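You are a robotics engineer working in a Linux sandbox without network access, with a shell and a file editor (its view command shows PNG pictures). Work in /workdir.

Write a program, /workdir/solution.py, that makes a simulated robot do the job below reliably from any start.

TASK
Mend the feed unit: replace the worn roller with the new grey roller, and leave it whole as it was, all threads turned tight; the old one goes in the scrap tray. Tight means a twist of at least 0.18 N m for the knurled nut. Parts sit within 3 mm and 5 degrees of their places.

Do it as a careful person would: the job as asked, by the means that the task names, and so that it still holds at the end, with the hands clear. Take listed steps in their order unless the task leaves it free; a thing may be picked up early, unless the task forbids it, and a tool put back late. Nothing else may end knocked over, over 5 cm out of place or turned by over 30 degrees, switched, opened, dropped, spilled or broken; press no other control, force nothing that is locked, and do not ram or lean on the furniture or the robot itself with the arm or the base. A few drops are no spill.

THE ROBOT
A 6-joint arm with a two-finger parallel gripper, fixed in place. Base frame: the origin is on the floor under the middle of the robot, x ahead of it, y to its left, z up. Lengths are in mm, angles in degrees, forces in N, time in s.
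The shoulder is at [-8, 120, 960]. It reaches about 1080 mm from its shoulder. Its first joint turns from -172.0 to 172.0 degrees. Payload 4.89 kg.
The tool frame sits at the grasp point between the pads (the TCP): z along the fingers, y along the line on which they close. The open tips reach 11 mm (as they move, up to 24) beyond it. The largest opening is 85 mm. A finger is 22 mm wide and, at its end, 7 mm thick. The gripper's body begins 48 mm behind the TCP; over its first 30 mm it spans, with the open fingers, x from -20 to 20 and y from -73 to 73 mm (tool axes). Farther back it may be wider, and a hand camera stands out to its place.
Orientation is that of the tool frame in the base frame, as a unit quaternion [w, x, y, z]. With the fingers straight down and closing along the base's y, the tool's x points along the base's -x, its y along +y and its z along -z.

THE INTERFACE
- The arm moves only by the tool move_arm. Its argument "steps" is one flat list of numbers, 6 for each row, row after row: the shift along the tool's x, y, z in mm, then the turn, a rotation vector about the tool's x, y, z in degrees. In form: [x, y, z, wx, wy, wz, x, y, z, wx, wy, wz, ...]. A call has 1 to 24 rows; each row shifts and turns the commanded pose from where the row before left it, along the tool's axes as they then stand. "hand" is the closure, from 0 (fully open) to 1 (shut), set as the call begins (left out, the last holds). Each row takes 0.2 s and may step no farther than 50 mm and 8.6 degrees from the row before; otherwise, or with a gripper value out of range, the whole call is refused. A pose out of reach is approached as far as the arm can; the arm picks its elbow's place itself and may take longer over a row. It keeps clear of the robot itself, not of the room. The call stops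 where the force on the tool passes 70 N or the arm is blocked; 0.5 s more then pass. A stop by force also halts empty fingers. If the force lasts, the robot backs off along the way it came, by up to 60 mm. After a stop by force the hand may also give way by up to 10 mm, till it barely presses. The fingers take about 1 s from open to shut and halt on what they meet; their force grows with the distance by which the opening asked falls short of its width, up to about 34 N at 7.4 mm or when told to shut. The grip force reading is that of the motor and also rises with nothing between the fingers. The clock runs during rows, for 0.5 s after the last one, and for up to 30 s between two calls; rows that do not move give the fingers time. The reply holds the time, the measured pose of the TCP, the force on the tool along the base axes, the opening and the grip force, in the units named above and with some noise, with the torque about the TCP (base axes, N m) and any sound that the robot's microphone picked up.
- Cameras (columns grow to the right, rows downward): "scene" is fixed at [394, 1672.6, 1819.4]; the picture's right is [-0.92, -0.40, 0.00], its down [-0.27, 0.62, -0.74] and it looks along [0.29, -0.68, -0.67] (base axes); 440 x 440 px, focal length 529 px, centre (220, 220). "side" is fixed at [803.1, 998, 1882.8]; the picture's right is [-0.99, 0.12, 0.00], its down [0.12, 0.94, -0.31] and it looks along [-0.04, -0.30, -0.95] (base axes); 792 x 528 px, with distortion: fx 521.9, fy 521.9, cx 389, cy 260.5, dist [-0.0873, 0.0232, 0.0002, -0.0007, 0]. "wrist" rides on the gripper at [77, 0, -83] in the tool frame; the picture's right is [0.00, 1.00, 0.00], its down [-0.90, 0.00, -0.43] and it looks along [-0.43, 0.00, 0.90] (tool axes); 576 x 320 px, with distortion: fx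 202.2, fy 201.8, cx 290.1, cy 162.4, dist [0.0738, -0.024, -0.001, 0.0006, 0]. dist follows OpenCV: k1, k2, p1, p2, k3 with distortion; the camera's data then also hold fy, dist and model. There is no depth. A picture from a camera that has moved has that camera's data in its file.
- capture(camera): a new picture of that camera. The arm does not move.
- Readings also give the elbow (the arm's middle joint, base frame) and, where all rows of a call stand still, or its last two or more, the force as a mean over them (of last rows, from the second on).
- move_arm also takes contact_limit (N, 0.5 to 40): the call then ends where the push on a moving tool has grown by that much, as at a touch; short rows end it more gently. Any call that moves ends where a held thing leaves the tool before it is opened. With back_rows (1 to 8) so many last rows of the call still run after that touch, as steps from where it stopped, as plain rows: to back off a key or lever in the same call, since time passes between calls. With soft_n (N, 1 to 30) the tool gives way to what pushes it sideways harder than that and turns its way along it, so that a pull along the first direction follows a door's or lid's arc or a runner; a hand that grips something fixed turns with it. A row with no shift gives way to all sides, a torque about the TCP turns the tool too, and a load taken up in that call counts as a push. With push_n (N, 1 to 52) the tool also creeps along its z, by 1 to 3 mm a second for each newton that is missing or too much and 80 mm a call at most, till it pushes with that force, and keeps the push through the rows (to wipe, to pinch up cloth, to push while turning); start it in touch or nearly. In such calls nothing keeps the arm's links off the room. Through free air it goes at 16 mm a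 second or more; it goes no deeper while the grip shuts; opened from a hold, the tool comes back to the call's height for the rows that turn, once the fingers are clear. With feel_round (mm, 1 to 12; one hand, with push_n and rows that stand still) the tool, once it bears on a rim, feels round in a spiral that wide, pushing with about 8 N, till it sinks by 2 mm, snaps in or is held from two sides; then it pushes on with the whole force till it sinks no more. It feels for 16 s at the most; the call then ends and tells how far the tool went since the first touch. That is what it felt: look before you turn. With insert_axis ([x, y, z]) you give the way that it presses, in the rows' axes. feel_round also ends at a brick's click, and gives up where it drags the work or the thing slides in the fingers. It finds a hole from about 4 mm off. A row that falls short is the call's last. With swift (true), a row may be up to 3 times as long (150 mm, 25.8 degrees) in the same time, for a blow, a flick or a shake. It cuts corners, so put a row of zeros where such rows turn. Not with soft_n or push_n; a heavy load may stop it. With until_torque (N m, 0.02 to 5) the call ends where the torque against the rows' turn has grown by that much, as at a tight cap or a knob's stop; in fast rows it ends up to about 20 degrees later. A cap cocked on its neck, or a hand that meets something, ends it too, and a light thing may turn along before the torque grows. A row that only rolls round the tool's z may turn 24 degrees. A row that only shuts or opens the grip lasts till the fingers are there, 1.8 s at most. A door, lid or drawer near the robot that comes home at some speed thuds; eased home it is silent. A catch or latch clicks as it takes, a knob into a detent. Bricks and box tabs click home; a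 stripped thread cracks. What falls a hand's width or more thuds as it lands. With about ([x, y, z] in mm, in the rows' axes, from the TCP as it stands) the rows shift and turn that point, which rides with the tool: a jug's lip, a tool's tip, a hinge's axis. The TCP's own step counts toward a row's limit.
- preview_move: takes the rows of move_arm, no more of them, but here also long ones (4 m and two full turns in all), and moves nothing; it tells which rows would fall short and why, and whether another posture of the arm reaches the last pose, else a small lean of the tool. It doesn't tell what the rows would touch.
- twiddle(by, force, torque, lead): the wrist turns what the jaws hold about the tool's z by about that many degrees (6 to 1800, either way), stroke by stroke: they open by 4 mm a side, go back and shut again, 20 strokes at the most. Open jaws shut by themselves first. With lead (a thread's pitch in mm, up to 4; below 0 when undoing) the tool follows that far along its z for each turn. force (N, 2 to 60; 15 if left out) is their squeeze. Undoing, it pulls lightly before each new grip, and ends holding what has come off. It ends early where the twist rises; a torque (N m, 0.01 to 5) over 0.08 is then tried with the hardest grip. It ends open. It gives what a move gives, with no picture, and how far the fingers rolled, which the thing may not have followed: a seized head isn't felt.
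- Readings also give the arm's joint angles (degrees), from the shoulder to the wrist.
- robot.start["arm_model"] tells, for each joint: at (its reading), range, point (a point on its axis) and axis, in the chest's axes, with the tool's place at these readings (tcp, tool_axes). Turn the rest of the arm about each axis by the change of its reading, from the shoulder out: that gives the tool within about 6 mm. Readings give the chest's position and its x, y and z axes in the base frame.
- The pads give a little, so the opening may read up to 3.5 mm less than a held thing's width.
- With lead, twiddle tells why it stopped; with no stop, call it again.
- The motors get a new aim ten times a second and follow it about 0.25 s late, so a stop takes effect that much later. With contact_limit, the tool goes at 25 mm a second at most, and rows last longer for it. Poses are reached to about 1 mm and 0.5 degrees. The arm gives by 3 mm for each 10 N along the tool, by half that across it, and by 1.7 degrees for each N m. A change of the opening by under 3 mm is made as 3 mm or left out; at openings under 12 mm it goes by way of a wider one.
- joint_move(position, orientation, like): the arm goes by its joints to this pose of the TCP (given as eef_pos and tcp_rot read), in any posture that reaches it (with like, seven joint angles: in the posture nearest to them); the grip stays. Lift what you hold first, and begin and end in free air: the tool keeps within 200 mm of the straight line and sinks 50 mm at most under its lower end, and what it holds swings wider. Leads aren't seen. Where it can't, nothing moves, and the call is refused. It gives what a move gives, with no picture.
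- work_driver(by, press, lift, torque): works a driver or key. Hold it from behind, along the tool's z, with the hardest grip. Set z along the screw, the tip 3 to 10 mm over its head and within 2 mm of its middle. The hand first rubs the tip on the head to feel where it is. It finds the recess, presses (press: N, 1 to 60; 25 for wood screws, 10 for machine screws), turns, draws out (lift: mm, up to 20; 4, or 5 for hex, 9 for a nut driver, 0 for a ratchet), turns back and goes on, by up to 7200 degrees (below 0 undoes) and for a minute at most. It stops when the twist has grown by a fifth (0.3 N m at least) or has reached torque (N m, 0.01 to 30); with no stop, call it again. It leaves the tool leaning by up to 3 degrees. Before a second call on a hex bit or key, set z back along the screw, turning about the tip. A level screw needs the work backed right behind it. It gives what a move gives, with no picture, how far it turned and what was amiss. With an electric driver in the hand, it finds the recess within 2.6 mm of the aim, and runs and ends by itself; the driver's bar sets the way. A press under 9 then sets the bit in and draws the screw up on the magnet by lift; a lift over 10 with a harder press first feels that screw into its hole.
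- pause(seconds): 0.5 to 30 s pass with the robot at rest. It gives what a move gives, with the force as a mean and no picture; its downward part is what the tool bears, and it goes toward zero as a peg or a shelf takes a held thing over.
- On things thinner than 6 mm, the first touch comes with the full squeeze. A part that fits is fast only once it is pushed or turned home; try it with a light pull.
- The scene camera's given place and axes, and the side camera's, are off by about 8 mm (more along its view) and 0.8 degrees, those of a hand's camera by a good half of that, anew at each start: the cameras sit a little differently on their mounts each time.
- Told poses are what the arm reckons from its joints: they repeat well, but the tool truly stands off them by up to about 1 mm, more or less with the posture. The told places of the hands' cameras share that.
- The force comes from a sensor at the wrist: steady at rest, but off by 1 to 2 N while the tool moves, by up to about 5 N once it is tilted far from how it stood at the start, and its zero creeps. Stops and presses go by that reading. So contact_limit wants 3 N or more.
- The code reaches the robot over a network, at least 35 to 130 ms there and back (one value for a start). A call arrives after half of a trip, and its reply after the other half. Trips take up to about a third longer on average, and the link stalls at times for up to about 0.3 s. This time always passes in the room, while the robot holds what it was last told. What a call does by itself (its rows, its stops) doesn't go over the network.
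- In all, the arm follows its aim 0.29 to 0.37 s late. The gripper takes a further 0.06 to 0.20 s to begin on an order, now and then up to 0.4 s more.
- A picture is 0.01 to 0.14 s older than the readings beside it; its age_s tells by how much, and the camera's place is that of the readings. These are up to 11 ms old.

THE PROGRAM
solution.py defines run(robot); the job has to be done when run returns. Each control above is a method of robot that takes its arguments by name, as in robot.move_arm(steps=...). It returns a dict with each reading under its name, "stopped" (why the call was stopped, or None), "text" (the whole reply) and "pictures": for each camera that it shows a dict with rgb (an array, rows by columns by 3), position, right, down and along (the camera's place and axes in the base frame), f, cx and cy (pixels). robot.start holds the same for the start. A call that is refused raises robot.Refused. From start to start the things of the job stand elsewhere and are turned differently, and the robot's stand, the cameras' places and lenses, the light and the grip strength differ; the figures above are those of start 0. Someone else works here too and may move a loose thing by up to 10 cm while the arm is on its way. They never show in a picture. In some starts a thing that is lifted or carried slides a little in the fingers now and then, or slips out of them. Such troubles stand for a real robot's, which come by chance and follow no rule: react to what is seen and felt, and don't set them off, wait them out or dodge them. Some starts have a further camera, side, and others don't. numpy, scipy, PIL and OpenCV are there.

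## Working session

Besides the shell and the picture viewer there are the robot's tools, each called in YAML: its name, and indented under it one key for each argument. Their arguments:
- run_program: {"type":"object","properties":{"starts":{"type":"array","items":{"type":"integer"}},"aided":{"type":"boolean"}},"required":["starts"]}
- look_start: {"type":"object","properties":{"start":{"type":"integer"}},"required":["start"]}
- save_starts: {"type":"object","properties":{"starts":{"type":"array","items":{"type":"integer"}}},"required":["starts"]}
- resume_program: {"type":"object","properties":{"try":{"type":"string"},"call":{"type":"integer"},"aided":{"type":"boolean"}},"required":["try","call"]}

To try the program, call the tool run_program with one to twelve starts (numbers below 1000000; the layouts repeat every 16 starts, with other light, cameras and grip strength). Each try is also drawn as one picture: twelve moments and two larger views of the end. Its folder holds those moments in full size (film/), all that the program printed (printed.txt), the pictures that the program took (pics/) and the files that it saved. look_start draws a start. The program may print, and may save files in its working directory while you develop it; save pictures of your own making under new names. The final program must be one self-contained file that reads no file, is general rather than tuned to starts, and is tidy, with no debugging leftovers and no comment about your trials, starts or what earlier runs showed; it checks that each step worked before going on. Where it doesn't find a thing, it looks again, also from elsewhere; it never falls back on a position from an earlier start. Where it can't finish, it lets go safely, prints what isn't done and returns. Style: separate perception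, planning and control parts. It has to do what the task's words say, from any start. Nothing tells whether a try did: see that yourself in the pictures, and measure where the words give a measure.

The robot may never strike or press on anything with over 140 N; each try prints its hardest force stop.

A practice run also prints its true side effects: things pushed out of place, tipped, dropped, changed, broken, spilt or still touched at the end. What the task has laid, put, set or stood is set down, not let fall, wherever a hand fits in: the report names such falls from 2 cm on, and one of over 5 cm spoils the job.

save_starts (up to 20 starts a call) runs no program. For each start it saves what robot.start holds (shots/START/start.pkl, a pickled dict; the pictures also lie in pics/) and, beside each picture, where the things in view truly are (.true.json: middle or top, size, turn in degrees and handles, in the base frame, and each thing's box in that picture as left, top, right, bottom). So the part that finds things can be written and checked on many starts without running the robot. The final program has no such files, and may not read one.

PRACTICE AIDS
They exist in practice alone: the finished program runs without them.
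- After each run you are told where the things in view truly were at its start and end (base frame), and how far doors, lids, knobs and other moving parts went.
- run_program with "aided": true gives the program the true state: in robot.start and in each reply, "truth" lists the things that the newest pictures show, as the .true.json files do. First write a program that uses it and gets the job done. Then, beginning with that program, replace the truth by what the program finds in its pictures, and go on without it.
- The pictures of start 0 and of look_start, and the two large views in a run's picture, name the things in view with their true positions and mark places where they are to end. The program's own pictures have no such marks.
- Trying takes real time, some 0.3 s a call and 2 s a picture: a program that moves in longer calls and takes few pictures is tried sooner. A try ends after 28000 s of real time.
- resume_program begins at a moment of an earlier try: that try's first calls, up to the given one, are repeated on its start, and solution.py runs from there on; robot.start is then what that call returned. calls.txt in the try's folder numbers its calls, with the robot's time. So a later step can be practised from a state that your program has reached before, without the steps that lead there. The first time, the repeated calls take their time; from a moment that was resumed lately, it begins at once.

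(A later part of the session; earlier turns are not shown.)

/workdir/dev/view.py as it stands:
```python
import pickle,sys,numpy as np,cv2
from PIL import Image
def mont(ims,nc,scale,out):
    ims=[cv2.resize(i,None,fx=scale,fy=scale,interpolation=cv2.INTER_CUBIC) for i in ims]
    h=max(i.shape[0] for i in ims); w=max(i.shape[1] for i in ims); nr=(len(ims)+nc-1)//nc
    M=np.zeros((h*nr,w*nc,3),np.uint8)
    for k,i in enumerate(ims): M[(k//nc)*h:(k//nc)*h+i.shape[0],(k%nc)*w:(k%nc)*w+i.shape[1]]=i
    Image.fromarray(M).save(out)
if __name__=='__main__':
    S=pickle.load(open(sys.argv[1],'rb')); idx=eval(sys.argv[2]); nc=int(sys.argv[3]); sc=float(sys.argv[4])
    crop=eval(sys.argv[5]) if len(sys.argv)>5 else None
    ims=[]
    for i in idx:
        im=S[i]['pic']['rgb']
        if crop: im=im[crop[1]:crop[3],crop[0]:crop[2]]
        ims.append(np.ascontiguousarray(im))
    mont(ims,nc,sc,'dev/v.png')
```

```bash
cd /workdir; cat src/b_view.py src/c_search.py
```

```text
# ======================================================================================
# Perception
# ======================================================================================

def finger_reach(opening):
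    """How far the fingertips stand beyond the TCP."""
    return float(np.interp(opening, [12, 25, 35, 42, 59, 85], [23.9, 23.6, 22.9, 22.1, 18.8, 10.7]))


class View:
    """A picture of the hand camera. `mount` is the shared correction of the camera's told pose."""

    def __init__(self, picture, tool, opening, mount):
        axes = np.stack([picture["right"], picture["down"], picture["along"]], 1)
        self.told = frame(picture["position"], Rotation.from_matrix(axes).as_matrix())
        self.tool, self.opening, self.mount = tool, opening, mount
        self.focal = np.array([picture["f"], picture.get("fy", picture["f"])])
        self.centre = np.array([picture["cx"], picture["cy"]])
        self.dist = np.asarray(picture.get("dist", np.zeros(5)), float)
        self.image = cv2.GaussianBlur(np.asarray(picture["rgb"], np.float32), (0, 0), 0.6)
        self.free = np.zeros(self.image.shape[:2], np.uint8)
        self.hide_fingers()

    def pose(self, mount=None):
        mount = self.mount if mount is None else mount
        return self.told @ frame(mount[:3], rotation(mount[3:]))

    def project(self, points, mount=None):
        local = transform(inverse(self.pose(mount)), points)
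        depth = np.maximum(local[..., 2], 1e-3)
        x, y = local[..., 0] / depth, local[..., 1] / depth
        k1, k2, p1, p2, k3 = self.dist
        r2 = np.minimum(x * x + y * y, 3.5)
        gain = 1 + r2 * (k1 + r2 * (k2 + r2 * k3))
        xy = np.clip(x * y, -3.5, 3.5)
        u = x * gain + 2 * p1 * xy + p2 * (r2 + 2 * np.minimum(x * x, 3.5))
        v = y * gain + 2 * p2 * xy + p1 * (r2 + 2 * np.minimum(y * y, 3.5))
        return np.clip(np.stack([u, v], -1) * self.focal + self.centre, -1e4, 1e4)

    def rays(self, pixels):
        """The directions, in the base frame, along which these pixels look."""
        matrix = np.array([[self.focal[0], 0, self.centre[0]], [0, self.focal[1], self.centre[1]], [0, 0, 1]])
        flat = cv2.undistortPoints(np.asarray(pixels, float).reshape(-1, 1, 2), matrix, self.dist)[:, 0]
        return (np.column_stack([flat, np.ones(len(flat))]) @ self.pose()[:3, :3].T).reshape(*pixels.shape[:-1], 3)

    def sample(self, pixels, image=None):
        """The picture's values at an array (rows, columns, 2) of pixel positions."""
        pixels = np.asarray(pixels, np.float32)
        return cv2.remap(self.image if image is None else image, pixels[..., 0], pixels[..., 1],
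                         cv2.INTER_LINEAR, borderMode=cv2.BORDER_CONSTANT)

    def shows(self, pixels):
        height, width = self.free.shape
        u, v = np.rint(pixels[..., 0]).astype(int), np.rint(pixels[..., 1]).astype(int)
        return self.free[np.clip(v, 0, height - 1), np.clip(u, 0, width - 1)] > 0

    def hull_of(self, points):
        return cv2.convexHull(np.rint(self.project(points)).astype(np.int32))

    def hide(self, points):
        """Leaves out what the hull of these points covers."""
        hull = self.hull_of(points)
        cv2.fillConvexPoly(self.free, hull, 0)
        cv2.polylines(self.free, [hull], True, 0, 5)

    def hide_fingers(self):
        """Marks the whole picture as usable but for the fingers."""
        self.free[2:-2, 2:-2] = 1
        half, tip = self.opening / 2, finger_reach(self.opening)
        pad = [(x, y, z) for x in (-11.5, 11.5) for y in (half, half + 8) for z in (tip, tip - 38)]
        back = [(x, y, z) for x in (-14, 14) for y, z in
                ((half + 6, tip - 8), (half + 15, tip - 20), (half + 3, tip - 50), (half + 24, tip - 50))]
        link = [(x, y, z) for x in (-20, 20) for y, z in
                ((half + 4, tip - 44), (half + 26, tip - 42), (74, -48), (74, -80), (8, -75))]
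        for piece in (pad, back, link):
            for side in (1, -1):
                self.hide(transform(self.tool, np.array(piece) * [1, side, 1]))
        self.hide(transform(self.tool, [(x, y, z) for x in (-22, 22) for y in (-40, 40) for z in (-50, -80)]))


@dataclass
class Edges:
    """Points on a model's edges as one view shows them, with the outward normals in the picture."""
    points: np.ndarray
    normals: np.ndarray
    weights: np.ndarray
    is_hole: np.ndarray


def spread_along(line, pixels, spacing):
    """Points on a closed line that lie evenly spaced in the picture, and the line's direction at them."""
    line, pixels = np.vstack([line, line[:1]]), np.vstack([pixels, pixels[:1]])
    steps = np.diff(pixels, axis=0)
    run = np.concatenate([[0], np.cumsum(np.linalg.norm(steps, axis=1) + 1e-9)])
    count = int(np.clip(run[-1] / spacing, 8, 160))
    at = (np.arange(count) + 0.5) * run[-1] / count
    piece = np.searchsorted(run, at) - 1
    share = ((at - run[piece]) / (run[piece + 1] - run[piece]))[:, None]
    return line[piece] + share * (line[piece + 1] - line[piece]), unit_vector(line[piece + 1] - line[piece])


def visible_edges(view, solids, pose, spacing=2.5):
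    """The outlines, rims and holes of the solids that the view can see at this pose."""
    eye = transform(inverse(pose), view.pose()[:3, 3])
    outlines, found = [], []
    for index, solid in enumerate(solids):
        pixels = view.project(transform(pose, solid.hull))
        order = cv2.convexHull(pixels.astype(np.float32), returnPoints=False)[:, 0]
        outlines.append(pixels[order])
        if solid.weight == 0:
            continue
        lines = [(solid.hull[order], solid.weight, "outline")]
        for group, weight, sort in ((solid.rims, 0.5, "rim"), (solid.holes, 2.0, "hole")):
            lines += [(line, solid.weight * weight, sort) for line, side in group if side * (eye[2] - line[0, 2]) > 5]
        for line, weight, sort in lines:
            pixels = view.project(transform(pose, line))
            points, tangents = spread_along(line, pixels, spacing / 2 if sort == "hole" else spacing)
            at = view.project(transform(pose, points))
            along = unit_vector(view.project(transform(pose, points + 0.1 * tangents)) - at)
            normals = along[:, ::-1] * [1, -1]
            normals *= np.sign(np.sum(normals * (at - pixels.mean(0))))
            keep = view.shows(at)
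            if sort == "rim":
                keep &= depth_inside(outlines[index], at) > 2.5
            found.append((index, points[keep], at[keep], normals[keep], weight, sort == "hole"))
    heights = [transform(pose, solid.hull)[:, 2].max() for solid in solids]
    edges = []
    for index, points, at, normals, weight, is_hole in found:
        keep = np.ones(len(points), bool)
        level = transform(pose, points)[:, 2]
        for other, outline in enumerate(outlines):
            if other != index and len(points):
                keep &= (level > heights[other] - 0.6) | (depth_inside(outline, at) < -1.0)
        count = int(keep.sum())
        edges.append((points[keep], normals[keep], np.full(count, weight), np.full(count, is_hole)))
    return Edges(*(np.concatenate(column) for column in zip(*edges)))


def depth_inside(polygon, pixels):
    """How deep the pixels lie inside a convex polygon; below zero outside."""
    normals = unit_vector(np.roll(polygon, -1, 0) - polygon)[:, ::-1] * [1, -1]
    offsets = np.sum(normals * polygon, 1)
    sign = np.sign(np.sum(offsets - normals @ polygon.mean(0)))
    return np.min(sign * (offsets - pixels @ normals.T), axis=1)


def nearest_edge(view, pixels, edges, reach):
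    """Searches along each normal for the picture's edge: its offset in pixels and its clarity, 0 to 1."""
    offsets = np.arange(-reach - 1, reach + 1.01, 0.5)
    line = pixels[:, None] + offsets[None, :, None] * edges.normals[:, None]
    aside = 0.7 * (edges.normals[:, ::-1] * [1, -1])[:, None]
    left, right = view.sample(line + aside), view.sample(line - aside)
    profile = (left + right) / 2
    gain = 300 / (profile[:, 1:-1] + 200)
    slope = gain * (profile[:, 2:] - profile[:, :-2])
    across, along = np.mean(slope ** 2, -1), np.mean((gain * (left - right)[:, 1:-1] / 1.4) ** 2, -1)
    strength = np.sqrt(across)
    strength[edges.is_hole] *= slope[edges.is_hole].mean(-1) > 0
    aligned = (across / (across + along + 1e-6)) ** 3
    peaks = (strength[:, 1:-1] >= strength[:, :-2]) & (strength[:, 1:-1] > strength[:, 2:])
    rating = peaks * (aligned * np.sqrt(strength))[:, 1:-1] * np.exp(-0.5 * (offsets[2:-2] / reach) ** 2)
    rows, best = np.arange(len(pixels)), np.argmax(rating, 1) + 1
    before, peak, after = (strength[rows, best + step] for step in (-1, 0, 1))
    fine = 0.25 * (before - after) / np.minimum(before - 2 * peak + after, -1e-6)
    clarity = (rating[rows, best - 1] > 0) * aligned[rows, best] * peak ** 2 / (peak ** 2 + 5.0 ** 2)
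    return offsets[best + 1] + np.clip(fine, -0.25, 0.25), clarity


def nudged(pose, change, axes):
    """The pose shifted by change[:3] and turned about its own middle by change[3:], along these axes."""
    return frame(pose[:3, 3] + axes @ change[:3], rotation(axes @ change[3:]) @ pose[:3, :3])


FLAT = (20, 20, 0, 0, 0, 20)       # how far a pose may give: x, y, z and the three turns
ROUND = (20, 20, 0, 0, 0, 0)
ANYHOW = (20, 20, 10, 30, 30, 30)
MOUNT_PLAY = (5, 5, 5, 0.5, 0.5, 0.5)


def fit_edges(views, solids, pose, play=FLAT, reaches=(6, 4, 2.5, 1.5, 1.5), calibrate=False, axes=np.eye(3)):
    """Moves the pose, and with `calibrate` the camera's mount, until the edges lie on the pictures' edges."""
    mount = views[0].mount
    play = np.concatenate([play, MOUNT_PLAY if calibrate else np.zeros(6)])
    free = np.flatnonzero(play)
    total = np.concatenate([np.zeros(6), mount])
    for reach in reaches:
        rows, errors, weights = [], [], []
        for view in views:
            edges = visible_edges(view, solids, pose)
            if len(edges.points) < 5:
                continue
            at = view.project(transform(pose, edges.points))
            offset, clarity = nearest_edge(view, at, edges, reach)
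            columns = []
            for index in free:
                change = np.eye(12)[index] * 0.01
                moved = view.project(transform(nudged(pose, change[:6], axes), edges.points), mount + change[6:])
                columns.append(np.sum((moved - at) * edges.normals, 1) / 0.01)
            rows.append(np.stack(columns, 1))
            errors.append(offset)
            weights.append(clarity * edges.weights)
        if not rows:
            break
        rows, errors, weights = np.vstack(rows), np.concatenate(errors), np.concatenate(weights)
        step, prior = np.zeros(len(free)), 1 / play[free] ** 2
        for _ in range(6):
            robust = weights / (1 + ((errors - rows @ step) / (0.3 * reach)) ** 2)
            step = np.linalg.solve(rows.T @ (rows * robust[:, None]) + np.diag(prior),
                                   rows.T @ (robust * errors) - prior * total[free])
        change = np.zeros(12)
        change[free] = step
        total += change
        pose = nudged(pose, change[:6], axes)
        mount += change[6:]
    return pose


def edge_support(views, solids, pose):
    """The share of the visible edges that the pictures confirm, and the number of edge points."""
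    confirmed = seen = count = 0.0
    for view in views:
        edges = visible_edges(view, solids, pose)
        if len(edges.points) >= 5:
            offset, clarity = nearest_edge(view, view.project(transform(pose, edges.points)), edges, 2.0)
            confirmed += np.sum(edges.weights * clarity * np.exp(-0.5 * (offset / 0.8) ** 2))
            seen += edges.weights.sum()
            count += len(edges.points)
    return confirmed / max(seen, 1e-9), count


class Grid:
    """A square of level cells around a point."""

    def __init__(self, centre, half, cell):
        self.cell = cell
        steps = np.arange(-half, half + cell / 2, cell)
        self.xy = np.stack(np.meshgrid(centre[0] + steps, centre[1] + steps), -1)

    def look(self, view, z):
        """The view laid flat at height z, and where it shows anything."""
        pixels = view.project(np.dstack([self.xy, np.full(self.xy.shape[:2], z)]))
        return view.sample(pixels), view.shows(pixels)

    def index(self, points):
        index = np.rint((np.asarray(points)[..., :2] - self.xy[0, 0]) / self.cell).astype(np.int32)
        return np.clip(index, 0, len(self.xy) - 1)

    def value(self, values, points):
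        index = self.index(points)
        return values[index[..., 1], index[..., 0]]


@dataclass
class Region:
    """Where to search: within a radius of a point and no farther than `slack` from bare bench."""
    centre: np.ndarray
    radius: float
    bench: "BenchMap"
    slack: float

    def holds(self, xy):
        return ((np.linalg.norm(xy - self.centre[:2], axis=-1) <= self.radius)
                & (self.bench.grid.value(self.bench.from_bare, xy) <= self.slack))


def usual_colour(samples):
    """The middle colour of the brighter half of the samples."""
    return np.median(samples[samples.sum(1) >= np.median(samples.sum(1))], 0)


def colour_measure(rgb, colour):
    """Rises with how much each pixel has of the colour."""
    red, green, blue = rgb[..., 0], rgb[..., 1], rgb[..., 2]
    total = red + green + blue + 60
    if colour == "brown":
        return 3 * (red - blue) / total
    if colour == "brass":
        return 2 * (red + green - 2 * blue) / total
    if colour == "red":
        return 3 * (red - green) / total
    return -np.log(total)


def best_cells(score, spacing, count):
    peaks = np.argwhere((score == ndimage.maximum_filter(score, spacing | 1)) & (score > 0))
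    return sorted(map(tuple, peaks), key=lambda peak: -score[peak])[:count]


def find_blobs(views, region, z, colour, size, count):
    """The (x, y, 0) at which a disc of this colour and size, at height z, stands out from plain surroundings."""
    grid = Grid(region.centre, region.radius + size, float(np.clip(size / 8, 1.5, 4)))
    total, seen = np.zeros((2, *grid.xy.shape[:2]), np.float32)
    for view in views:
        rgb, shown = grid.look(view, z)
        if shown.any():
            measure = colour_measure(rgb, colour)
            total += shown * (measure - np.median(measure[shown]))
            seen += shown
    flat, known = total / np.maximum(seen, 1), (seen > 0).astype(np.float32)
    steps = np.arange(-int(1.5 * size / grid.cell), int(1.5 * size / grid.cell) + 1) * grid.cell / size
    radius = np.hypot(*np.meshgrid(steps, steps))
    disc, band = (mask / np.float32(mask.sum()) for mask in (radius <= 0.45, (radius > 0.8) & (radius <= 1.3)))
    covered = [cv2.filter2D(known, -1, kernel) for kernel in (disc, band)]
    inner = cv2.filter2D(flat, -1, disc) / np.maximum(covered[0], 0.3)
    outer, square = (cv2.filter2D(flat ** power, -1, band) / np.maximum(covered[1], 0.3) for power in (1, 2))
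    score = (inner - outer - 0.05) / (np.sqrt(np.maximum(square - outer ** 2, 0)) + 0.12)
    score *= (np.minimum(*covered) > 0.4) & region.holds(grid.xy)
    return [(*grid.xy[cell], 0.0) for cell in best_cells(score, int(size / grid.cell), count)]


def find_outlines(views, region, z, solids, count):
    """The (x, y, yaw) at which the rims of the solids' top faces, with their frame at height z, match best."""
    grid = Grid(region.centre, region.radius + 90, 3.0)
    levels = {}
    for solid in solids:
        for line, side in solid.rims + solid.holes:
            if side > 0 and solid.weight > 0.9:
                points, tangents = spread_along(line, line[:, :2], 4.0)
                marks = np.column_stack([points[:, 0] + 1j * points[:, 1], tangents[:, 1] - 1j * tangents[:, 0]])
                levels[line[0, 2]] = np.vstack([levels.get(line[0, 2], marks[:0]), marks])
    yaws = np.arange(0, 180, 4.0)
    margin = 30
    size = len(grid.xy) - 2 * margin
    scores = np.zeros((len(yaws), size, size), np.float32)
    for level, marks in levels.items():
        total, seen = np.zeros(grid.xy.shape[:2], complex), np.zeros(grid.xy.shape[:2])
        for view in views:
            rgb, shown = grid.look(view, z + level)
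            slope = cv2.Sobel(rgb, cv2.CV_32F, 1, 0) + 1j * cv2.Sobel(rgb, cv2.CV_32F, 0, 1)
            shown = ndimage.binary_erosion(shown)
            total += shown * np.sum(slope ** 2, -1) / (np.sum(np.abs(slope) ** 2, -1) + 3 * 50.0 ** 2)
            seen += shown
        doubled = (total / np.maximum(seen, 1)).astype(np.complex64)
        for score, yaw in zip(scores, yaws):
            for place, normal in marks * np.exp(1j * np.radians(yaw)):
                row, column = (margin + int(round(value / grid.cell)) for value in (place.imag, place.real))
                score += (doubled[row:row + size, column:column + size] * np.complex64(np.conj(normal ** 2))).real
    xy = grid.xy[margin:-margin, margin:-margin]
    cells = best_cells(scores.max(0) * region.holds(xy), 7, count)
    return [(*xy[cell], yaws[np.argmax(scores[:, cell[0], cell[1]])]) for cell in cells]


def looks_like(views, kind, pose):
    """Whether the part's colour shows at this pose, taking the bench in each view for white."""
    ratios = []
    for view in views:
        mask = np.zeros(view.free.shape, np.uint8)
        cv2.fillConvexPoly(mask, view.hull_of(transform(pose, kind.solid.hull)), 1)
        body = (cv2.erode(mask, np.ones((3, 3), np.uint8)) & view.free) > 0
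        if body.sum() > 15:
            ratios.append((np.median(view.image[body], 0) + 8) / (usual_colour(view.image[view.free > 0][::7]) + 8))
    if not ratios:
        return False
    red, green, blue = np.median(ratios, 0)
    return {"dark": green < 0.85 and 0.65 < red / blue < 1.25,
            "steel": 0.75 < red / blue < 1.3,
            "brown": red > 1.4 * blue and 1.1 < red / green < 2.3,
            "brass": green > 1.3 * blue and red < 1.6 * green,
            "red": red > 1.6 * green and green < 1.3 * blue}[kind.colour]


def resting_poses(kind, x, y, yaw, floor):
    """The ways a part can rest on a level floor: standing, and on its side."""
    poses = [upright((x, y, floor + kind.height / 2), yaw)]
    if kind is not TRAY:
        on_side = frame(axes=rotation([90, 0, 0]))
        turns = np.arange(0, 180, 30) if kind.round else [yaw]
        poses += [upright((x, y, floor + kind.width / 2), turn) @ on_side for turn in turns]
    return poses


def play_of(kind, pose):
    return ROUND if kind.round and tilt_of(pose) < 1 else FLAT


def seeing(views, point, count):
    """The nearest views that show this point."""
    shown = [view for view in views if view.shows(view.project(point))]
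    return sorted(shown, key=lambda view: np.linalg.norm(view.pose()[:3, 3] - point))[:count]


def search_part(views, kind, region, floor, any_pose=False):
    """The (edge support, pose) of all that looks like the part on this floor, the best first."""
    if kind is NUT:
        blobs = find_blobs(views, region, floor + kind.height, kind.colour, 7, 8)
    elif kind.round:
        blobs = find_blobs(views, region, floor + 0.6 * kind.height, kind.colour, kind.width, 5)
    else:
        blobs = find_outlines(views, region, floor + kind.height / 2, [kind.solid], 8)
    found = []
    for x, y, yaw in blobs:
        near = seeing(views, np.array([x, y, floor + kind.height]), 4)
        poses = resting_poses(kind, x, y, yaw, floor)
        if not near or not looks_like(near, kind, poses[0]):
            continue
        for pose in poses if any_pose else poses[:1]:
            pose = fit_edges(near, [kind.solid], pose, play_of(kind, pose))
            support, count = edge_support(near, [kind.solid], pose)
            if count > 25 and looks_like(near, kind, pose):
                found.append((support, pose))
    return sorted(found, key=lambda item: -item[0])


def search_unit(views, fitted, region, bench, play=FLAT):
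    """The (edge support, pose) of the best match for the unit with these parts on it, or (0, None)."""
    solids = unit_solids(fitted)
    best = (0.0, None)
    for x, y, yaw in find_outlines(views, region, bench, solids, 5):
        near = seeing(views, np.array([x, y, bench + 60]), 3)
        if near:
            pose = fit_edges(near, solids, upright((x, y, bench), yaw), play, (8, 6, 4, 2.5, 1.5))
            support, count = edge_support(near, solids, pose)
            if count > 80 and support > best[0]:
                best = (support, pose)
    return best
```

```bash
cd /workdir; cat src/d_room.py src/e_plan.py
```

```text
def stereo_points(reference, others, lowest, highest):
    """Points on whatever has texture, found by sweeping a level plane through views from near one another."""
    eye = reference.pose()[:3, 3]
    rows, columns = reference.free.shape
    coarse = np.stack(np.meshgrid(np.arange(0, columns + 8, 8), np.arange(0, rows + 8, 8)), -1)
    fine = np.stack(np.meshgrid(np.arange(columns), np.arange(rows)), -1).astype(np.float32)
    rays = reference.rays(coarse)
    rays /= np.maximum(-rays[..., 2:], 0.2)
    drops = 1 / np.linspace(1 / (eye[2] - lowest), 1 / (eye[2] - highest), 80)

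    def enlarge(field):
        return cv2.remap(field.astype(np.float32), fine[..., 0] / 8, fine[..., 1] / 8, cv2.INTER_LINEAR)

    def mean(image):
        return cv2.blur(image, (7, 7))

    grey = reference.image.mean(2)
    level = mean(grey)
    spread = np.maximum(mean(grey * grey) - level ** 2, 0) + 1
    greys = [np.dstack([view.image.mean(2), view.free.astype(np.float32)]) for view in others]
    match = np.zeros((len(drops), rows, columns), np.float32)
    for index, drop in enumerate(drops):
        scores = []
        for view, image in zip(others, greys):
            seen, free = cv2.split(view.sample(enlarge(view.project(eye + rays * drop)), image))
            seen_level = mean(seen)
            seen_spread = np.maximum(mean(seen * seen) - seen_level ** 2, 0) + 1
            score = (mean(seen * grey) - seen_level * level) / (0.5 * (spread + seen_spread))
            scores.append(np.where(mean(free) > 0.99, score, 0))
        match[index] = np.sort(scores, 0)[-3:].mean(0)
    best = match.argmax(0)
    rival = np.where(np.abs(np.arange(len(drops))[:, None, None] - best) > 3, match, 0).max(0)
    sure = (match.max(0) > 0.75) & (match.max(0) > rival + 0.15) & (best > 0) & (best < len(drops) - 1)
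    sure &= cv2.erode(reference.free, np.ones((7, 7), np.uint8)) > 0
    sure &= np.hypot(cv2.Sobel(grey, cv2.CV_32F, 1, 0), cv2.Sobel(grey, cv2.CV_32F, 0, 1)) > 25
    return (eye + enlarge(rays) * drops[best][..., None])[sure]


def bench_height(points):
    """The lowest height at which many of the points lie."""
    counts, borders = np.histogram(points[:, 2], np.arange(points[:, 2].min(), points[:, 2].max() + 8, 4))
    counts = ndimage.gaussian_filter1d(counts.astype(float), 1.5)
    peaks = np.flatnonzero((counts == ndimage.maximum_filter1d(counts, 5)) & (counts > 0.3 * counts.max()))
    return float(borders[peaks[0]] + 2)


def obstacle_tops(points, bench, cell=6.0):
    """One point for the top of each cell in which something stands; stray points are left out."""
    points = points[points[:, 2] > bench + 14]
    points = points[cKDTree(points).query_ball_point(points, 10.0, return_length=True) >= 10]
    points = points[np.argsort(-points[:, 2])]
    _, first = np.unique(np.floor(points[:, :2] / cell), axis=0, return_index=True)
    return points[first]


class BenchMap:
    """Where the bench is bare, as the distances of each spot from clutter, from bare bench and from the edge."""

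    def __init__(self, views, centre):
        self.grid = Grid(centre, 480, 3.0)
        plain, dark, seen = np.zeros((3, *self.grid.xy.shape[:2]))
        near = np.linalg.norm(self.grid.xy - centre[:2], axis=-1) < 300
        for view in views:
            rgb, shown = self.grid.look(view, centre[2])
            if (shown & near).sum() < 2000:
                continue
            relative = np.log((rgb + 10) / (usual_colour(rgb[shown & near]) + 10))
            light = relative.mean(-1)
            even = ndimage.maximum_filter(light, 3) - ndimage.minimum_filter(light, 3) < 0.14
            plain += shown & even & (np.ptp(relative, axis=-1) < 0.16) & (light > -0.6)
            dark += shown & (light < -0.7)
            seen += shown
        labels, _ = ndimage.label(ndimage.binary_opening((plain > 0.6 * seen) & (seen >= 3), np.ones((3, 3))))
        bare = (labels > 0) & (labels == np.argmax(np.bincount(labels[near & (labels > 0)], minlength=1)))
        beyond = ndimage.binary_opening(dark >= 0.8 * seen, np.ones((25, 25)))
        self.from_clutter, self.from_edge, self.from_bare = (
            self.grid.cell * ndimage.distance_transform_edt(np.pad(mask, 1, constant_values=border))[1:-1, 1:-1]
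            for mask, border in ((bare, False), (~beyond, False), (~bare, True)))


# ======================================================================================
# Planning
# ======================================================================================

POINTING_DOWN = np.diag([-1.0, 1.0, -1.0])
TIP_GAP = 2.0          # the fingertips stay this far above a part's underside
FINGER_ROOM = 12.0     # the jaws open this much wider than a part


def tool_down(position, yaw, lean=0.0):
    """The tool pointing down; at yaw 0 its camera is on the -x side. It leans about its closing line."""
    return frame(position, rotation(UP * yaw) @ POINTING_DOWN @ rotation([0, lean, 0]))


def backed_off(tool, distance):
    return shifted(tool, -distance * tool[:3, 2])


class ArmShape:
    """What the arm can reach, from its model."""

    def __init__(self, start):
        model = start["arm_model"]
        chest = frame(start["chest position"], np.array(start["chest axes"]).T)
        points, axes = transform(chest, model["point"]), np.array(model["axis"]) @ chest[:3, :3].T
        links = np.diff(points[[1, 3, 4]], axis=0)
        self.origin = points[0]
        self.span = np.linalg.norm(np.cross(links, axes[1]), axis=1).sum()
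        self.side = (points[5] - points[0]) @ axes[1]
        self.wrist = abs((points[5] - points[4]) @ axes[5])
        self.hand = (transform(chest, model["tcp"]) - points[5]) @ axes[6]
        self.roll_limit = min(np.abs(model["range"][6])) - 8

    def azimuth(self, point):
        return bearing(point - self.origin)

    def radius(self, point):
        return float(np.linalg.norm((point - self.origin)[:2]))

    def polar(self, azimuth, radius, z):
        return np.append((self.origin + radius * heading(azimuth))[:2], z)

    def posture(self, tool):
        """The first joint's angle, the wrist's roll, the length left to stretch, and the wrist's frame."""
        x, z = tool[:3, 0], tool[:3, 2]
        centre = tool[:3, 3] - self.hand * z
        swing = self.azimuth(centre) - np.degrees(np.arcsin(self.side / max(self.radius(centre), self.side)))
        inward = unit_vector(np.cross(heading(swing + 90), z))
        end = centre + self.wrist * inward - self.origin
        roll = np.degrees(np.arctan2(np.cross(inward, x) @ z, inward @ x))
        wrist = frame(centre, np.stack([inward, np.cross(z, inward), z], 1))
        return swing, roll, self.span - np.hypot(end @ heading(swing), end[2]), wrist

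    def reaches(self, tool, spare=5.0):
        _, roll, left, _ = self.posture(tool)
        return left >= spare and abs(roll) <= self.roll_limit

    def drawn_in(self, tool, spare=5.0):
        """The pose, moved toward the robot as far as is needed to reach it."""
        for _ in range(20):
            missing = spare - self.posture(tool)[2]
            if missing <= 0:
                break
            tool = shifted(tool, -(missing + 0.2) * heading(self.azimuth(tool[:3, 3])))
        return tool

    def split(self, tool):
        """The tool's yaw, counted the way the wrist winds, and the rotation vector of its lean."""
        axis = np.cross(-UP, tool[:3, 2])
        lean = unit_vector(axis) * np.degrees(np.arctan2(np.linalg.norm(axis), -tool[2, 2]))
        swing, roll, _, _ = self.posture(tool)
        yaw = bearing(-rotation(-lean) @ tool[:3, 0])
        return swing - roll + wrap(yaw - swing + roll), lean

    def blend(self, start, goal, shares):
        """Poses between two, turning the way that the wrist can."""
        (yaw0, lean0), (yaw1, lean1) = self.split(start), self.split(goal)
        return [frame(start[:3, 3] + share * (goal[:3, 3] - start[:3, 3]),
                      rotation(lean0 + share * (lean1 - lean0)) @ rotation(UP * (yaw0 + share * (yaw1 - yaw0)))
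                      @ POINTING_DOWN) for share in shares]

    def turn_between(self, start, goal):
        (yaw0, lean0), (yaw1, lean1) = self.split(start), self.split(goal)
        return abs(yaw1 - yaw0) + np.linalg.norm(lean1 - lean0)


def box_points(x, y, z, spacing):
    """Points on the surface of a box, given its three (low, high) ranges."""
    steps = [np.linspace(low, high, int(np.ceil((high - low) / spacing)) + 1) for low, high in (x, y, z)]
    points = np.stack(np.meshgrid(*steps, indexing="ij"), -1)
    surface = np.ones(points.shape[:3], bool)
    surface[1:-1, 1:-1, 1:-1] = False
    return points[surface]


WRIST_POINTS = box_points((-65, 160), (-48, 48), (0, 45), 16)


def hand_points(opening):
    """Points on the gripper and its camera, in the tool frame."""
    half, tip = opening / 2, finger_reach(opening)
    finger = np.vstack([box_points((-11, 11), (half, half + 8), (tip - 10, tip), 4),
                        box_points((-11, 11), (half, half + 13), (tip - 40, tip - 10), 6),
                        box_points((-18, 18), (half, half + 29), (-45, tip - 40), 8),
                        box_points((-20, 20), (0, 59 + opening / 6), (-85, -48), 8)])
    return np.vstack([finger, finger * [1, -1, 1], box_points((-38, 38), (-38, 38), (-130, -85), 10),
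                      box_points((38, 98), (-18, 18), (-120, -85), 8),
                      box_points((-60, -38), (-25, 25), (-120, -82), 8)])


class Terrain:
    """The heights of everything on the bench, grown sideways by each of several margins."""
    MARGINS = (2, 6, 12, 20)
    PENALTIES = (300, 30, 8, 2)

    def __init__(self, shape, centre, tops, bodies):
        self.shape, self.bench, self.grid = shape, centre[2], Grid(centre, 560, 2.0)
        heights = np.full(self.grid.xy.shape[:2], self.bench, np.float32)
        index = self.grid.index(tops)
        np.maximum.at(heights, (index[:, 1], index[:, 0]), tops[:, 2] + 4)
        heights = cv2.dilate(heights, np.ones((3, 3), np.uint8))
        for points in bodies:
            cover = np.zeros_like(heights)
            cv2.fillConvexPoly(cover, cv2.convexHull(self.grid.index(points)), float(points[:, 2].max()))
            heights = np.maximum(heights, cover)
        self.layers = [cv2.dilate(heights, cv2.getStructuringElement(cv2.MORPH_ELLIPSE, (margin + 1,) * 2))
                       for margin in self.MARGINS]

    def overlaps(self, tool, points):
        """For each margin and each point of the hand and wrist, how deep that point lies in the terrain."""
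        world = np.vstack([transform(tool, points), transform(self.shape.posture(tool)[3], WRIST_POINTS)])
        index = self.grid.index(world)
        return np.array([layer[index[:, 1], index[:, 0]] for layer in self.layers]) - world[:, 2]

    def cost(self, tool, points):
        hits = np.sum(self.overlaps(tool, points) > 0, 1)
        return float(np.dot(self.PENALTIES, (hits > 0) + hits / 100))

    def is_level(self, points, layer):
        return self.grid.value(self.layers[layer], points).max() < self.bench + 1


def plan_route(terrain, start, goal, points, layer, headroom):
    """Poses along the straight way from start to goal, as low as the terrain lets the points pass."""
    shape = terrain.shape
    length = gap(start, goal) + 1.3 * shape.turn_between(start, goal)
    if length < 8:
        return [goal]
    shares = np.linspace(0, 1, int(length / 8) + 2)
    poses = shape.blend(start, goal, shares)
    run = shares * length
    free_at_ends = [np.sum(terrain.overlaps(end, points).max(1) <= 0) - 1 for end in (start, goal)]
    layers = np.minimum(layer, np.minimum(free_at_ends[0] + run // 16, free_at_ends[1] + (length - run) // 16))
    heights = np.full(len(poses), min(start[2, 3], goal[2, 3]))
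    heights[[0, -1]] = start[2, 3], goal[2, 3]
    for _ in range(2):
        for index, (pose, margin) in enumerate(zip(poses, layers.astype(int))):
            if margin >= 0:
                needed = pose[2, 3] + terrain.overlaps(pose, points)[margin].max() + headroom
                heights[index] = max(heights[index], needed)
        heights = np.max(heights - 2.5 * np.abs(run[:, None] - run), 1)
        poses = [shape.drawn_in(shifted(pose, UP * (z - pose[2, 3])), 3.0) for pose, z in zip(poses, heights)]
    return poses + [goal]


def cheapest(options):
    """The choice of the lowest cost among (cost, choice) pairs, or None."""
    return min(options, key=lambda option: option[0], default=(0, None))[1]


def lowest_point(kind, pose):
    return transform(pose, kind.solid.hull)[:, 2].min()


def grip_at(kind, pose, yaw, lean=0.0):
    """The tool pose that takes the part through its middle, as deep as its underside allows."""
    tool = tool_down(pose[:3, 3], yaw, lean)
    beyond = (pose[2, 3] - lowest_point(kind, pose) - TIP_GAP - 11 * abs(tool[2, 0])) / -tool[2, 2]
    return backed_off(tool, finger_reach(kind.width) - max(beyond, 2.0))


def safe_tilt(kind):
    """A part that is let go with less tilt than this comes to stand on its end."""
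    return 0.55 * np.degrees(np.arctan2(kind.width - 4, kind.height))


STEEPEST_LEAN = 45.0


def grip_choices(kind, pose):
    """The (yaw, lean, cost) of the ways to take a part from which it can be stood upright."""
    if not kind.round:
        return [(yaw_of(pose) + turn, lean, 3 * abs(lean)) for turn in (0, 180) for lean in (0, -4, 4)]
    if tilt_of(pose) < 8:
        return [(yaw, lean, 8 * abs(lean)) for yaw in range(0, 360, 10) for lean in (0, -5, 5, -10, 10, -18, 18)]
    choices = []
    for yaw in bearing(pose[:3, 2]) + np.array([0, 180]):
        for lean in range(-45, 46, 5):
            left = tilt_of(inverse(tool_down((0, 0, 0), yaw, lean)) @ pose) - STEEPEST_LEAN
            if left <= safe_tilt(kind):
                choices.append((yaw, lean, 0.2 * abs(lean) + 0.6 * max(left, 0)))
    return choices


def plan_grip(terrain, kind, pose, now, lift, liking=lambda tool: 0.0):
    """The tool pose to take a part with, from which the hand can rise by `lift`."""
    shape, points = terrain.shape, hand_points(kind.width + FINGER_ROOM)
    options = []
    for yaw, lean, cost in grip_choices(kind, pose):
        tool = grip_at(kind, pose, yaw, lean)
        if shape.reaches(tool) and shape.reaches(shifted(tool, UP * lift), 3.0):
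            cost += terrain.cost(tool, points) + 0.02 * shape.turn_between(now, tool) + liking(tool)
            options.append((cost, tool))
    return cheapest(options)


def plan_strokes(terrain, position):
    """The lowest and highest yaw between which the hand can turn a nut at this place."""
    shape, points = terrain.shape, hand_points(NUT.width + FINGER_ROOM)
    swing = shape.posture(tool_down(position, 0))[0]
    yaws = swing + np.arange(-165, 166, 15)
    costs = [terrain.cost(tool_down(position, yaw), points) for yaw in yaws]
    options = []
    for count in (12, 10, 8, 6, 4):
        for first in range(len(yaws) - count):
            part = costs[first:first + count + 1]
            cost = max(part) + np.mean(part) + 5 * (12 - count) + 0.003 * abs(yaws[first + count // 2] - swing)
            options.append((cost, (yaws[first], yaws[first + count])))
    return cheapest(options)


def standing_tool(kind, held, position, yaw):
    """The tool pose at this yaw that brings the held part most nearly upright, its underside at the position."""
    axis = held[:3, 2] * -np.sign(held[2, 2])
    lean = np.clip(np.degrees(np.arctan2(axis[0], -axis[2])), -STEEPEST_LEAN, STEEPEST_LEAN)
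    tool = tool_down((0, 0, 0), yaw, lean if abs(lean) > 1.5 else 0.0)
    part = tool @ held
    bottom = min(lowest_point(kind, part), transform(tool, hand_points(kind.width))[:, 2].min() - 0.5)
    return shifted(tool, np.asarray(position) - [part[0, 3], part[1, 3], bottom])


def plan_parking(terrain, bench, kind, held, now, unit, neighbours):
    """The tool pose that stands the held part on a bare spot near the unit, clear of the neighbours' points."""
    shape, points = terrain.shape, hand_points(kind.width + FINGER_ROOM)
    spots = Grid(unit[:3, 3], 360, 12.0).xy.reshape(-1, 2)
    apart = cKDTree(neighbours[:, :2]).query(spots)[0]
    inland = bench.grid.value(bench.from_edge, spots)
    usable = (bench.grid.value(bench.from_clutter, spots) > kind.width / 2 + 8) & (apart > kind.width / 2 + 30)
    costs = (0.04 * np.linalg.norm(spots - unit[:2, 3], axis=1) + 0.02 * np.linalg.norm(spots - now[:2, 3], axis=1)
             + 0.15 * np.maximum(0, 120 - inland) + 0.3 * np.maximum(0, 65 - apart)
             + 0.08 * np.maximum(0, np.linalg.norm(spots - shape.origin[:2], axis=1) - shape.span))
    stances = [standing_tool(kind, held, (0, 0, terrain.bench), yaw) for yaw in range(0, 360, 15)]
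    line = np.outer(np.linspace(-0.5, 0.5, 9), [kind.length - kind.width, 0, 0])
    best = (np.inf, None)
    for index in sorted(np.flatnonzero(usable & (inland > 45)), key=costs.__getitem__)[:400]:
        for stance in stances:
            if costs[index] >= best[0]:
                return best[1]
            tool = shifted(stance, np.append(spots[index], 0))
            footprint = transform(tool @ held, line)
            if (bench.grid.value(bench.from_clutter, footprint).min() > kind.width / 2 + 6
                    and np.linalg.norm(footprint[:, None, :2] - neighbours[:, :2], axis=2).min() > kind.width / 2 + 30
                    and shape.reaches(shifted(tool, UP * 60), 15.0)):
                cost = costs[index] + terrain.cost(tool, points) + 0.03 * shape.turn_between(now, tool)
                best = min(best, (cost, tool), key=lambda option: option[0])
    return best[1]
```

```bash
cd /workdir; cat src/f_control.py; cat dev/t.py; cat dev/t4.py
```

```text
# ======================================================================================
# Control
# ======================================================================================

class Mishap(Exception):
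    """A step went wrong in a way that another attempt may put right."""


class GiveUp(Exception):
    """The job can't be finished."""


class Arm:
    """Moves the tool to poses in the base frame and keeps track of the commanded one."""

    def __init__(self, robot, shape):
        self.robot, self.shape, self.reply = robot, shape, robot.start
        self.aim = self.pose
        self.mount = np.zeros(6)
        self.width_held = None

    @property
    def pose(self):
        w, x, y, z = self.reply["tcp_rot"]
        return frame(self.reply["eef_pos"], Rotation.from_quat([x, y, z, w]).as_matrix())

    @property
    def opening(self):
        return self.reply["opening"]

    @property
    def force(self):
        return np.array(self.reply["force"])

    @property
    def twist(self):
        """The torque that resists turning clockwise as seen from above."""
        return self.reply["moment"][2]

    def call(self, rows, **options):
        """Runs up to 24 rows. Returns why they were stopped, or None."""
        start = self.aim
        for row in rows:
            self.aim = self.aim @ frame(row[:3], rotation(row[3:]))
        self.reply = self.robot.move_arm(steps=[float(value) for row in rows for value in row], **options)
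        stopped = self.reply["stopped"]
        if stopped and "row's line" in stopped:
            way = unit_vector(self.aim[:3, 3] - start[:3, 3])
            self.aim = shifted(start, way * (way @ (self.pose[:3, 3] - start[:3, 3])))
        elif stopped or np.linalg.norm(self.pose[:3, 3] - self.aim[:3, 3]) > 8:
            self.aim = self.pose
        if self.width_held and (self.opening < self.width_held - 7 or "left the tool" in (stopped or "")):
            self.width_held = None
            raise Mishap("it slipped out of the fingers")
        return stopped

    def follow(self, poses, step, turn=8.0, rest=0, **options):
        """Goes through the poses, by at most `step` and `turn` a row. Returns why it was stopped, or None."""
        poses = [self.aim] + list(poses)
        run = np.cumsum([0] + [max(np.linalg.norm(b[:3, 3] - a[:3, 3]) / step, self.shape.turn_between(a, b) / turn,
                                   1e-6) for a, b in zip(poses, poses[1:])])
        rows, reached = [], self.aim
        for at in np.linspace(0, run[-1], int(np.ceil(run[-1])) + 1)[1:]:
            piece = min(np.searchsorted(run, at), len(run) - 1) - 1
            share = (at - run[piece]) / (run[piece + 1] - run[piece])
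            change = inverse(reached) @ self.shape.blend(poses[piece], poses[piece + 1], [share])[0]
            rows.append(np.round(np.append(change[:3, 3], rotation_vector(change[:3, :3])), 1))
            reached = reached @ frame(rows[-1][:3], rotation(rows[-1][3:]))
        rows += [np.zeros(6)] * rest
        for first in range(0, len(rows), 24):
            stopped = self.call(rows[first:first + 24], **options)
            if stopped:
                return stopped
        return None

    def move(self, poses, step, turn=8.0, **options):
        """Goes through the poses in free air and comes to rest."""
        stopped = self.follow(poses, step, turn, rest=1, swift=turn > 8.0, **options)
        if stopped or np.linalg.norm(self.pose[:3, 3] - poses[-1][:3, 3]) > 6:
            raise Mishap(f"the hand didn't get to its place ({stopped})")

    def settle(self, goal):
        """Takes out what the arm's measured pose still lacks, sideways and in angle."""
        for _ in range(3):
            error = rotation_vector(goal[:3, :3] @ self.pose[:3, :3].T)
            if gap(self.pose, goal) < 0.25 and np.linalg.norm(error) < 0.45:
                break
            self.aim = frame(np.append(self.pose[:2, 3], self.aim[2, 3]),
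                             self.pose[:3, :3] if np.linalg.norm(error) >= 0.45 else self.aim[:3, :3])
            self.follow([goal], 5.0)

    def feel_to(self, goal, step, limit=5.0):
        """Goes straight to the pose unless it meets something. Returns whether it did meet something."""
        return self.follow([goal], step, contact_limit=limit) is not None

    def feel_round(self, radius):
        """Presses down and circles till a held part finds its peg."""
        self.call([np.zeros(6)] * 2, push_n=10, feel_round=radius)
        self.aim = self.pose

    def roll(self, angle, advance=0.0, turn=22.5, **options):
        """Turns the tool clockwise, as seen from above, while it goes down by `advance`."""
        shares = np.linspace(0, 1, int(np.ceil(abs(angle) / turn)) + 1)
        rows = np.diff(np.round(np.outer(shares, [0, 0, advance, 0, 0, angle]), 1), axis=0)
        return self.call(rows, **options)

    def open_to(self, width):
        self.width_held = None
        self.call([np.zeros(6)], hand=float(np.clip(1 - width / 85, 0, 1)))

    def grip(self, width):
        """Shuts the fingers. Returns whether they hold something of about this width."""
        self.width_held = None
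        self.call([np.zeros(6)], hand=1.0)
        if abs(self.opening - width + 0.7) < 3.0:
            self.width_held = self.opening
        return self.width_held is not None

    def wait(self, seconds):
        self.call([np.zeros(6)] * int(np.ceil(seconds / 0.2)))

    def look(self):
        return View(self.robot.capture(camera="wrist")["pictures"]["wrist"], self.pose, self.opening, self.mount)
import pickle,sys,glob,time,numpy as np,cv2
np.set_printoptions(suppress=True,precision=2,linewidth=170)
sys.path.insert(0,'/workdir/dev')
from view import mont
for f in sorted(glob.glob('/workdir/src/[a-z]_*.py')): exec(compile(open(f).read(),f,'exec'))
def tool_of(r):
    q=r['tcp_rot']; return frame(r['eef_pos'],Rotation.from_quat([q[1],q[2],q[3],q[0]]).as_matrix())
def load(run,mount=None):
    S=pickle.load(open(f'/workdir/runs/{run}/shots.pkl','rb')); mount=np.zeros(6) if mount is None else mount; V=[]
    for s in S:
        if s['pic']['rgb'].shape[0]!=320: V.append(None); continue
        if 'reading' in s: v=View(s['pic'],tool_of(s['reading']),s['reading']['opening'],mount)
        else:
            p=s['pic']; cam=frame(p['position'],np.stack([p['right'],p['down'],p['along']],1))
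            v=View(p,cam@inverse(frame([78.1,0,-83.8],np.array([[0,1,0],[-.903,0,-.43],[-.43,0,.903]]).T)),36,mount)
        v.tag=s['tag']; v.rgb=s['pic']['rgb']; t=s.get('truth'); v.truth=(t['things'] if isinstance(t,dict) else t); V.append(v)
    return V
def truth(V,name):
    for v in V:
        if v is not None and v.truth:
            for x in v.truth:
                if x['name']==name and 'centre' in x: return x
def overlay(v,items,sc=4,half=110,c=None):
    if c is None: c=v.project(transform(items[0][1],np.vstack([s.hull for s in items[0][0]]).mean(0)))
    M=np.array([[sc,0,sc*(half-c[0])],[0,sc,sc*(half-c[1])]])
    im=cv2.warpAffine((v.rgb*(0.6+0.4*v.free[...,None])).astype(np.uint8),M,(int(2*half*sc),)*2,flags=cv2.INTER_CUBIC)
    for solids,pose in items:
        e=visible_edges(v,solids,pose); at=v.project(transform(pose,e.points))
        for p,h in zip(at,e.is_hole):
            q=(p-c+half)*sc; cv2.circle(im,(int(q[0]*16),int(q[1]*16)),14,(0,255,0) if h else (255,0,0),-1,cv2.LINE_AA,4)
    return im
import copy
def residuals(views,solids,pose,acc,names=None):
    for v in views:
        for i,s in enumerate(solids):
            for sort in ('outline','rim','hole'):
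                def only(rims,holes):
                    L=[Solid(t.hull,[],[],0) for t in solids]; L[i]=Solid(s.hull,s.rims if rims else [],s.holes if holes else [],1); return visible_edges(v,L,pose)
                e=only(sort=='rim',sort=='hole'); k={'outline':e.weights==1,'rim':e.weights==0.5,'hole':e.weights==2}[sort]
                if k.sum()<3: continue
                e=Edges(e.points[k],e.normals[k],e.weights[k],e.is_hole[k]); W=transform(pose,e.points)
                o,c=nearest_edge(v,v.project(W),e,2.0); d=transform(inverse(v.pose()),W)[:,2]/202
                acc.setdefault((names[i] if names else i,sort),[]).append(np.stack([o*d,c],1))
def show(acc):
    for k,L in acc.items():
        a=np.vstack(L); o=np.argsort(a[:,0]); cw=np.cumsum(a[o,1])/a[:,1].sum(); q=[a[o,0][np.searchsorted(cw,p)] for p in (.25,.5,.75)]
        print(k,len(a),'clar %.2f'%a[:,1].mean(),np.round(q,2))
exec(open('/workdir/dev/t.py').read())
WHOLE=[(WORN_ROLLER,0),(BUSH,0),(PLATE,0),(NUT,-1),(NUT,1)]; FULL=unit_solids(WHOLE)
ims=[]
for run in sorted(glob.glob('/workdir/runs/009*')):
    V=load(run.split('/')[-1]); u=truth(V,'feed unit'); S=V[1:7]; t0=time.time()
    pts=stereo_points(S[0],S[1:4],650,1090); b=bench_height(pts); c=np.append(S[0].tool[:2,3],b); M=BenchMap(S[:4],c)
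    s,P=search_unit(S[:4],WHOLE,Region(c,400,M,70),b,(20,20,20,0,0,20)); print(run[-2:],'bench',round(b),'unit',round(s,2),P[:3,3]-u['centre'],round(wrap(yaw_of(P)-u['yaw'],180),1),round(time.time()-t0,1))
    print('    blobs',[round(np.hypot(x-u['centre'][0],y-u['centre'][1])) for x,y,_ in find_outlines(S[:4],Region(c,400,M,70),b,FULL,5)])
    far=[v for v in V if v and v.tag in('stereo','cal')]
    P=fit_edges(far,FULL,P,(20,20,20,0,0,20),(8,6,4,2.5,1.5),True); print('   cal',P[:3,3]-u['centre'],V[0].mount)
    for v in V: v and v.hide_fingers()
    M=BenchMap(far,P[:3,3])
    for k,n in ((GREY_ROLLER,'grey roller'),(TRAY,'scrap tray'),(NUT,0),(BUSH,0),(WORN_ROLLER,0),(PLATE,0)):
        t0=time.time(); F=search_part(far,k,Region(P[:3,3],430,M,80 if k is TRAY else 35),P[2,3],k is not TRAY); c=truth(V,n)['centre'] if n else P[:3,3]
        print('  ',k.name,[(round(float(s),2),np.round(p[:3,3]-c).astype(int).tolist(),round(tilt_of(p))) for s,p in F[:3]],round(time.time()-t0,1))
    im=np.dstack([np.clip(M.from_clutter*4,0,255),np.clip(M.from_edge*1.5,0,255),(M.from_clutter>0)*255]).astype(np.uint8); ims+=[im,M.grid.look(S[0],P[2,3])[0].astype(np.uint8)]
mont(ims,4,1.2,'/workdir/dev/v.png')
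```

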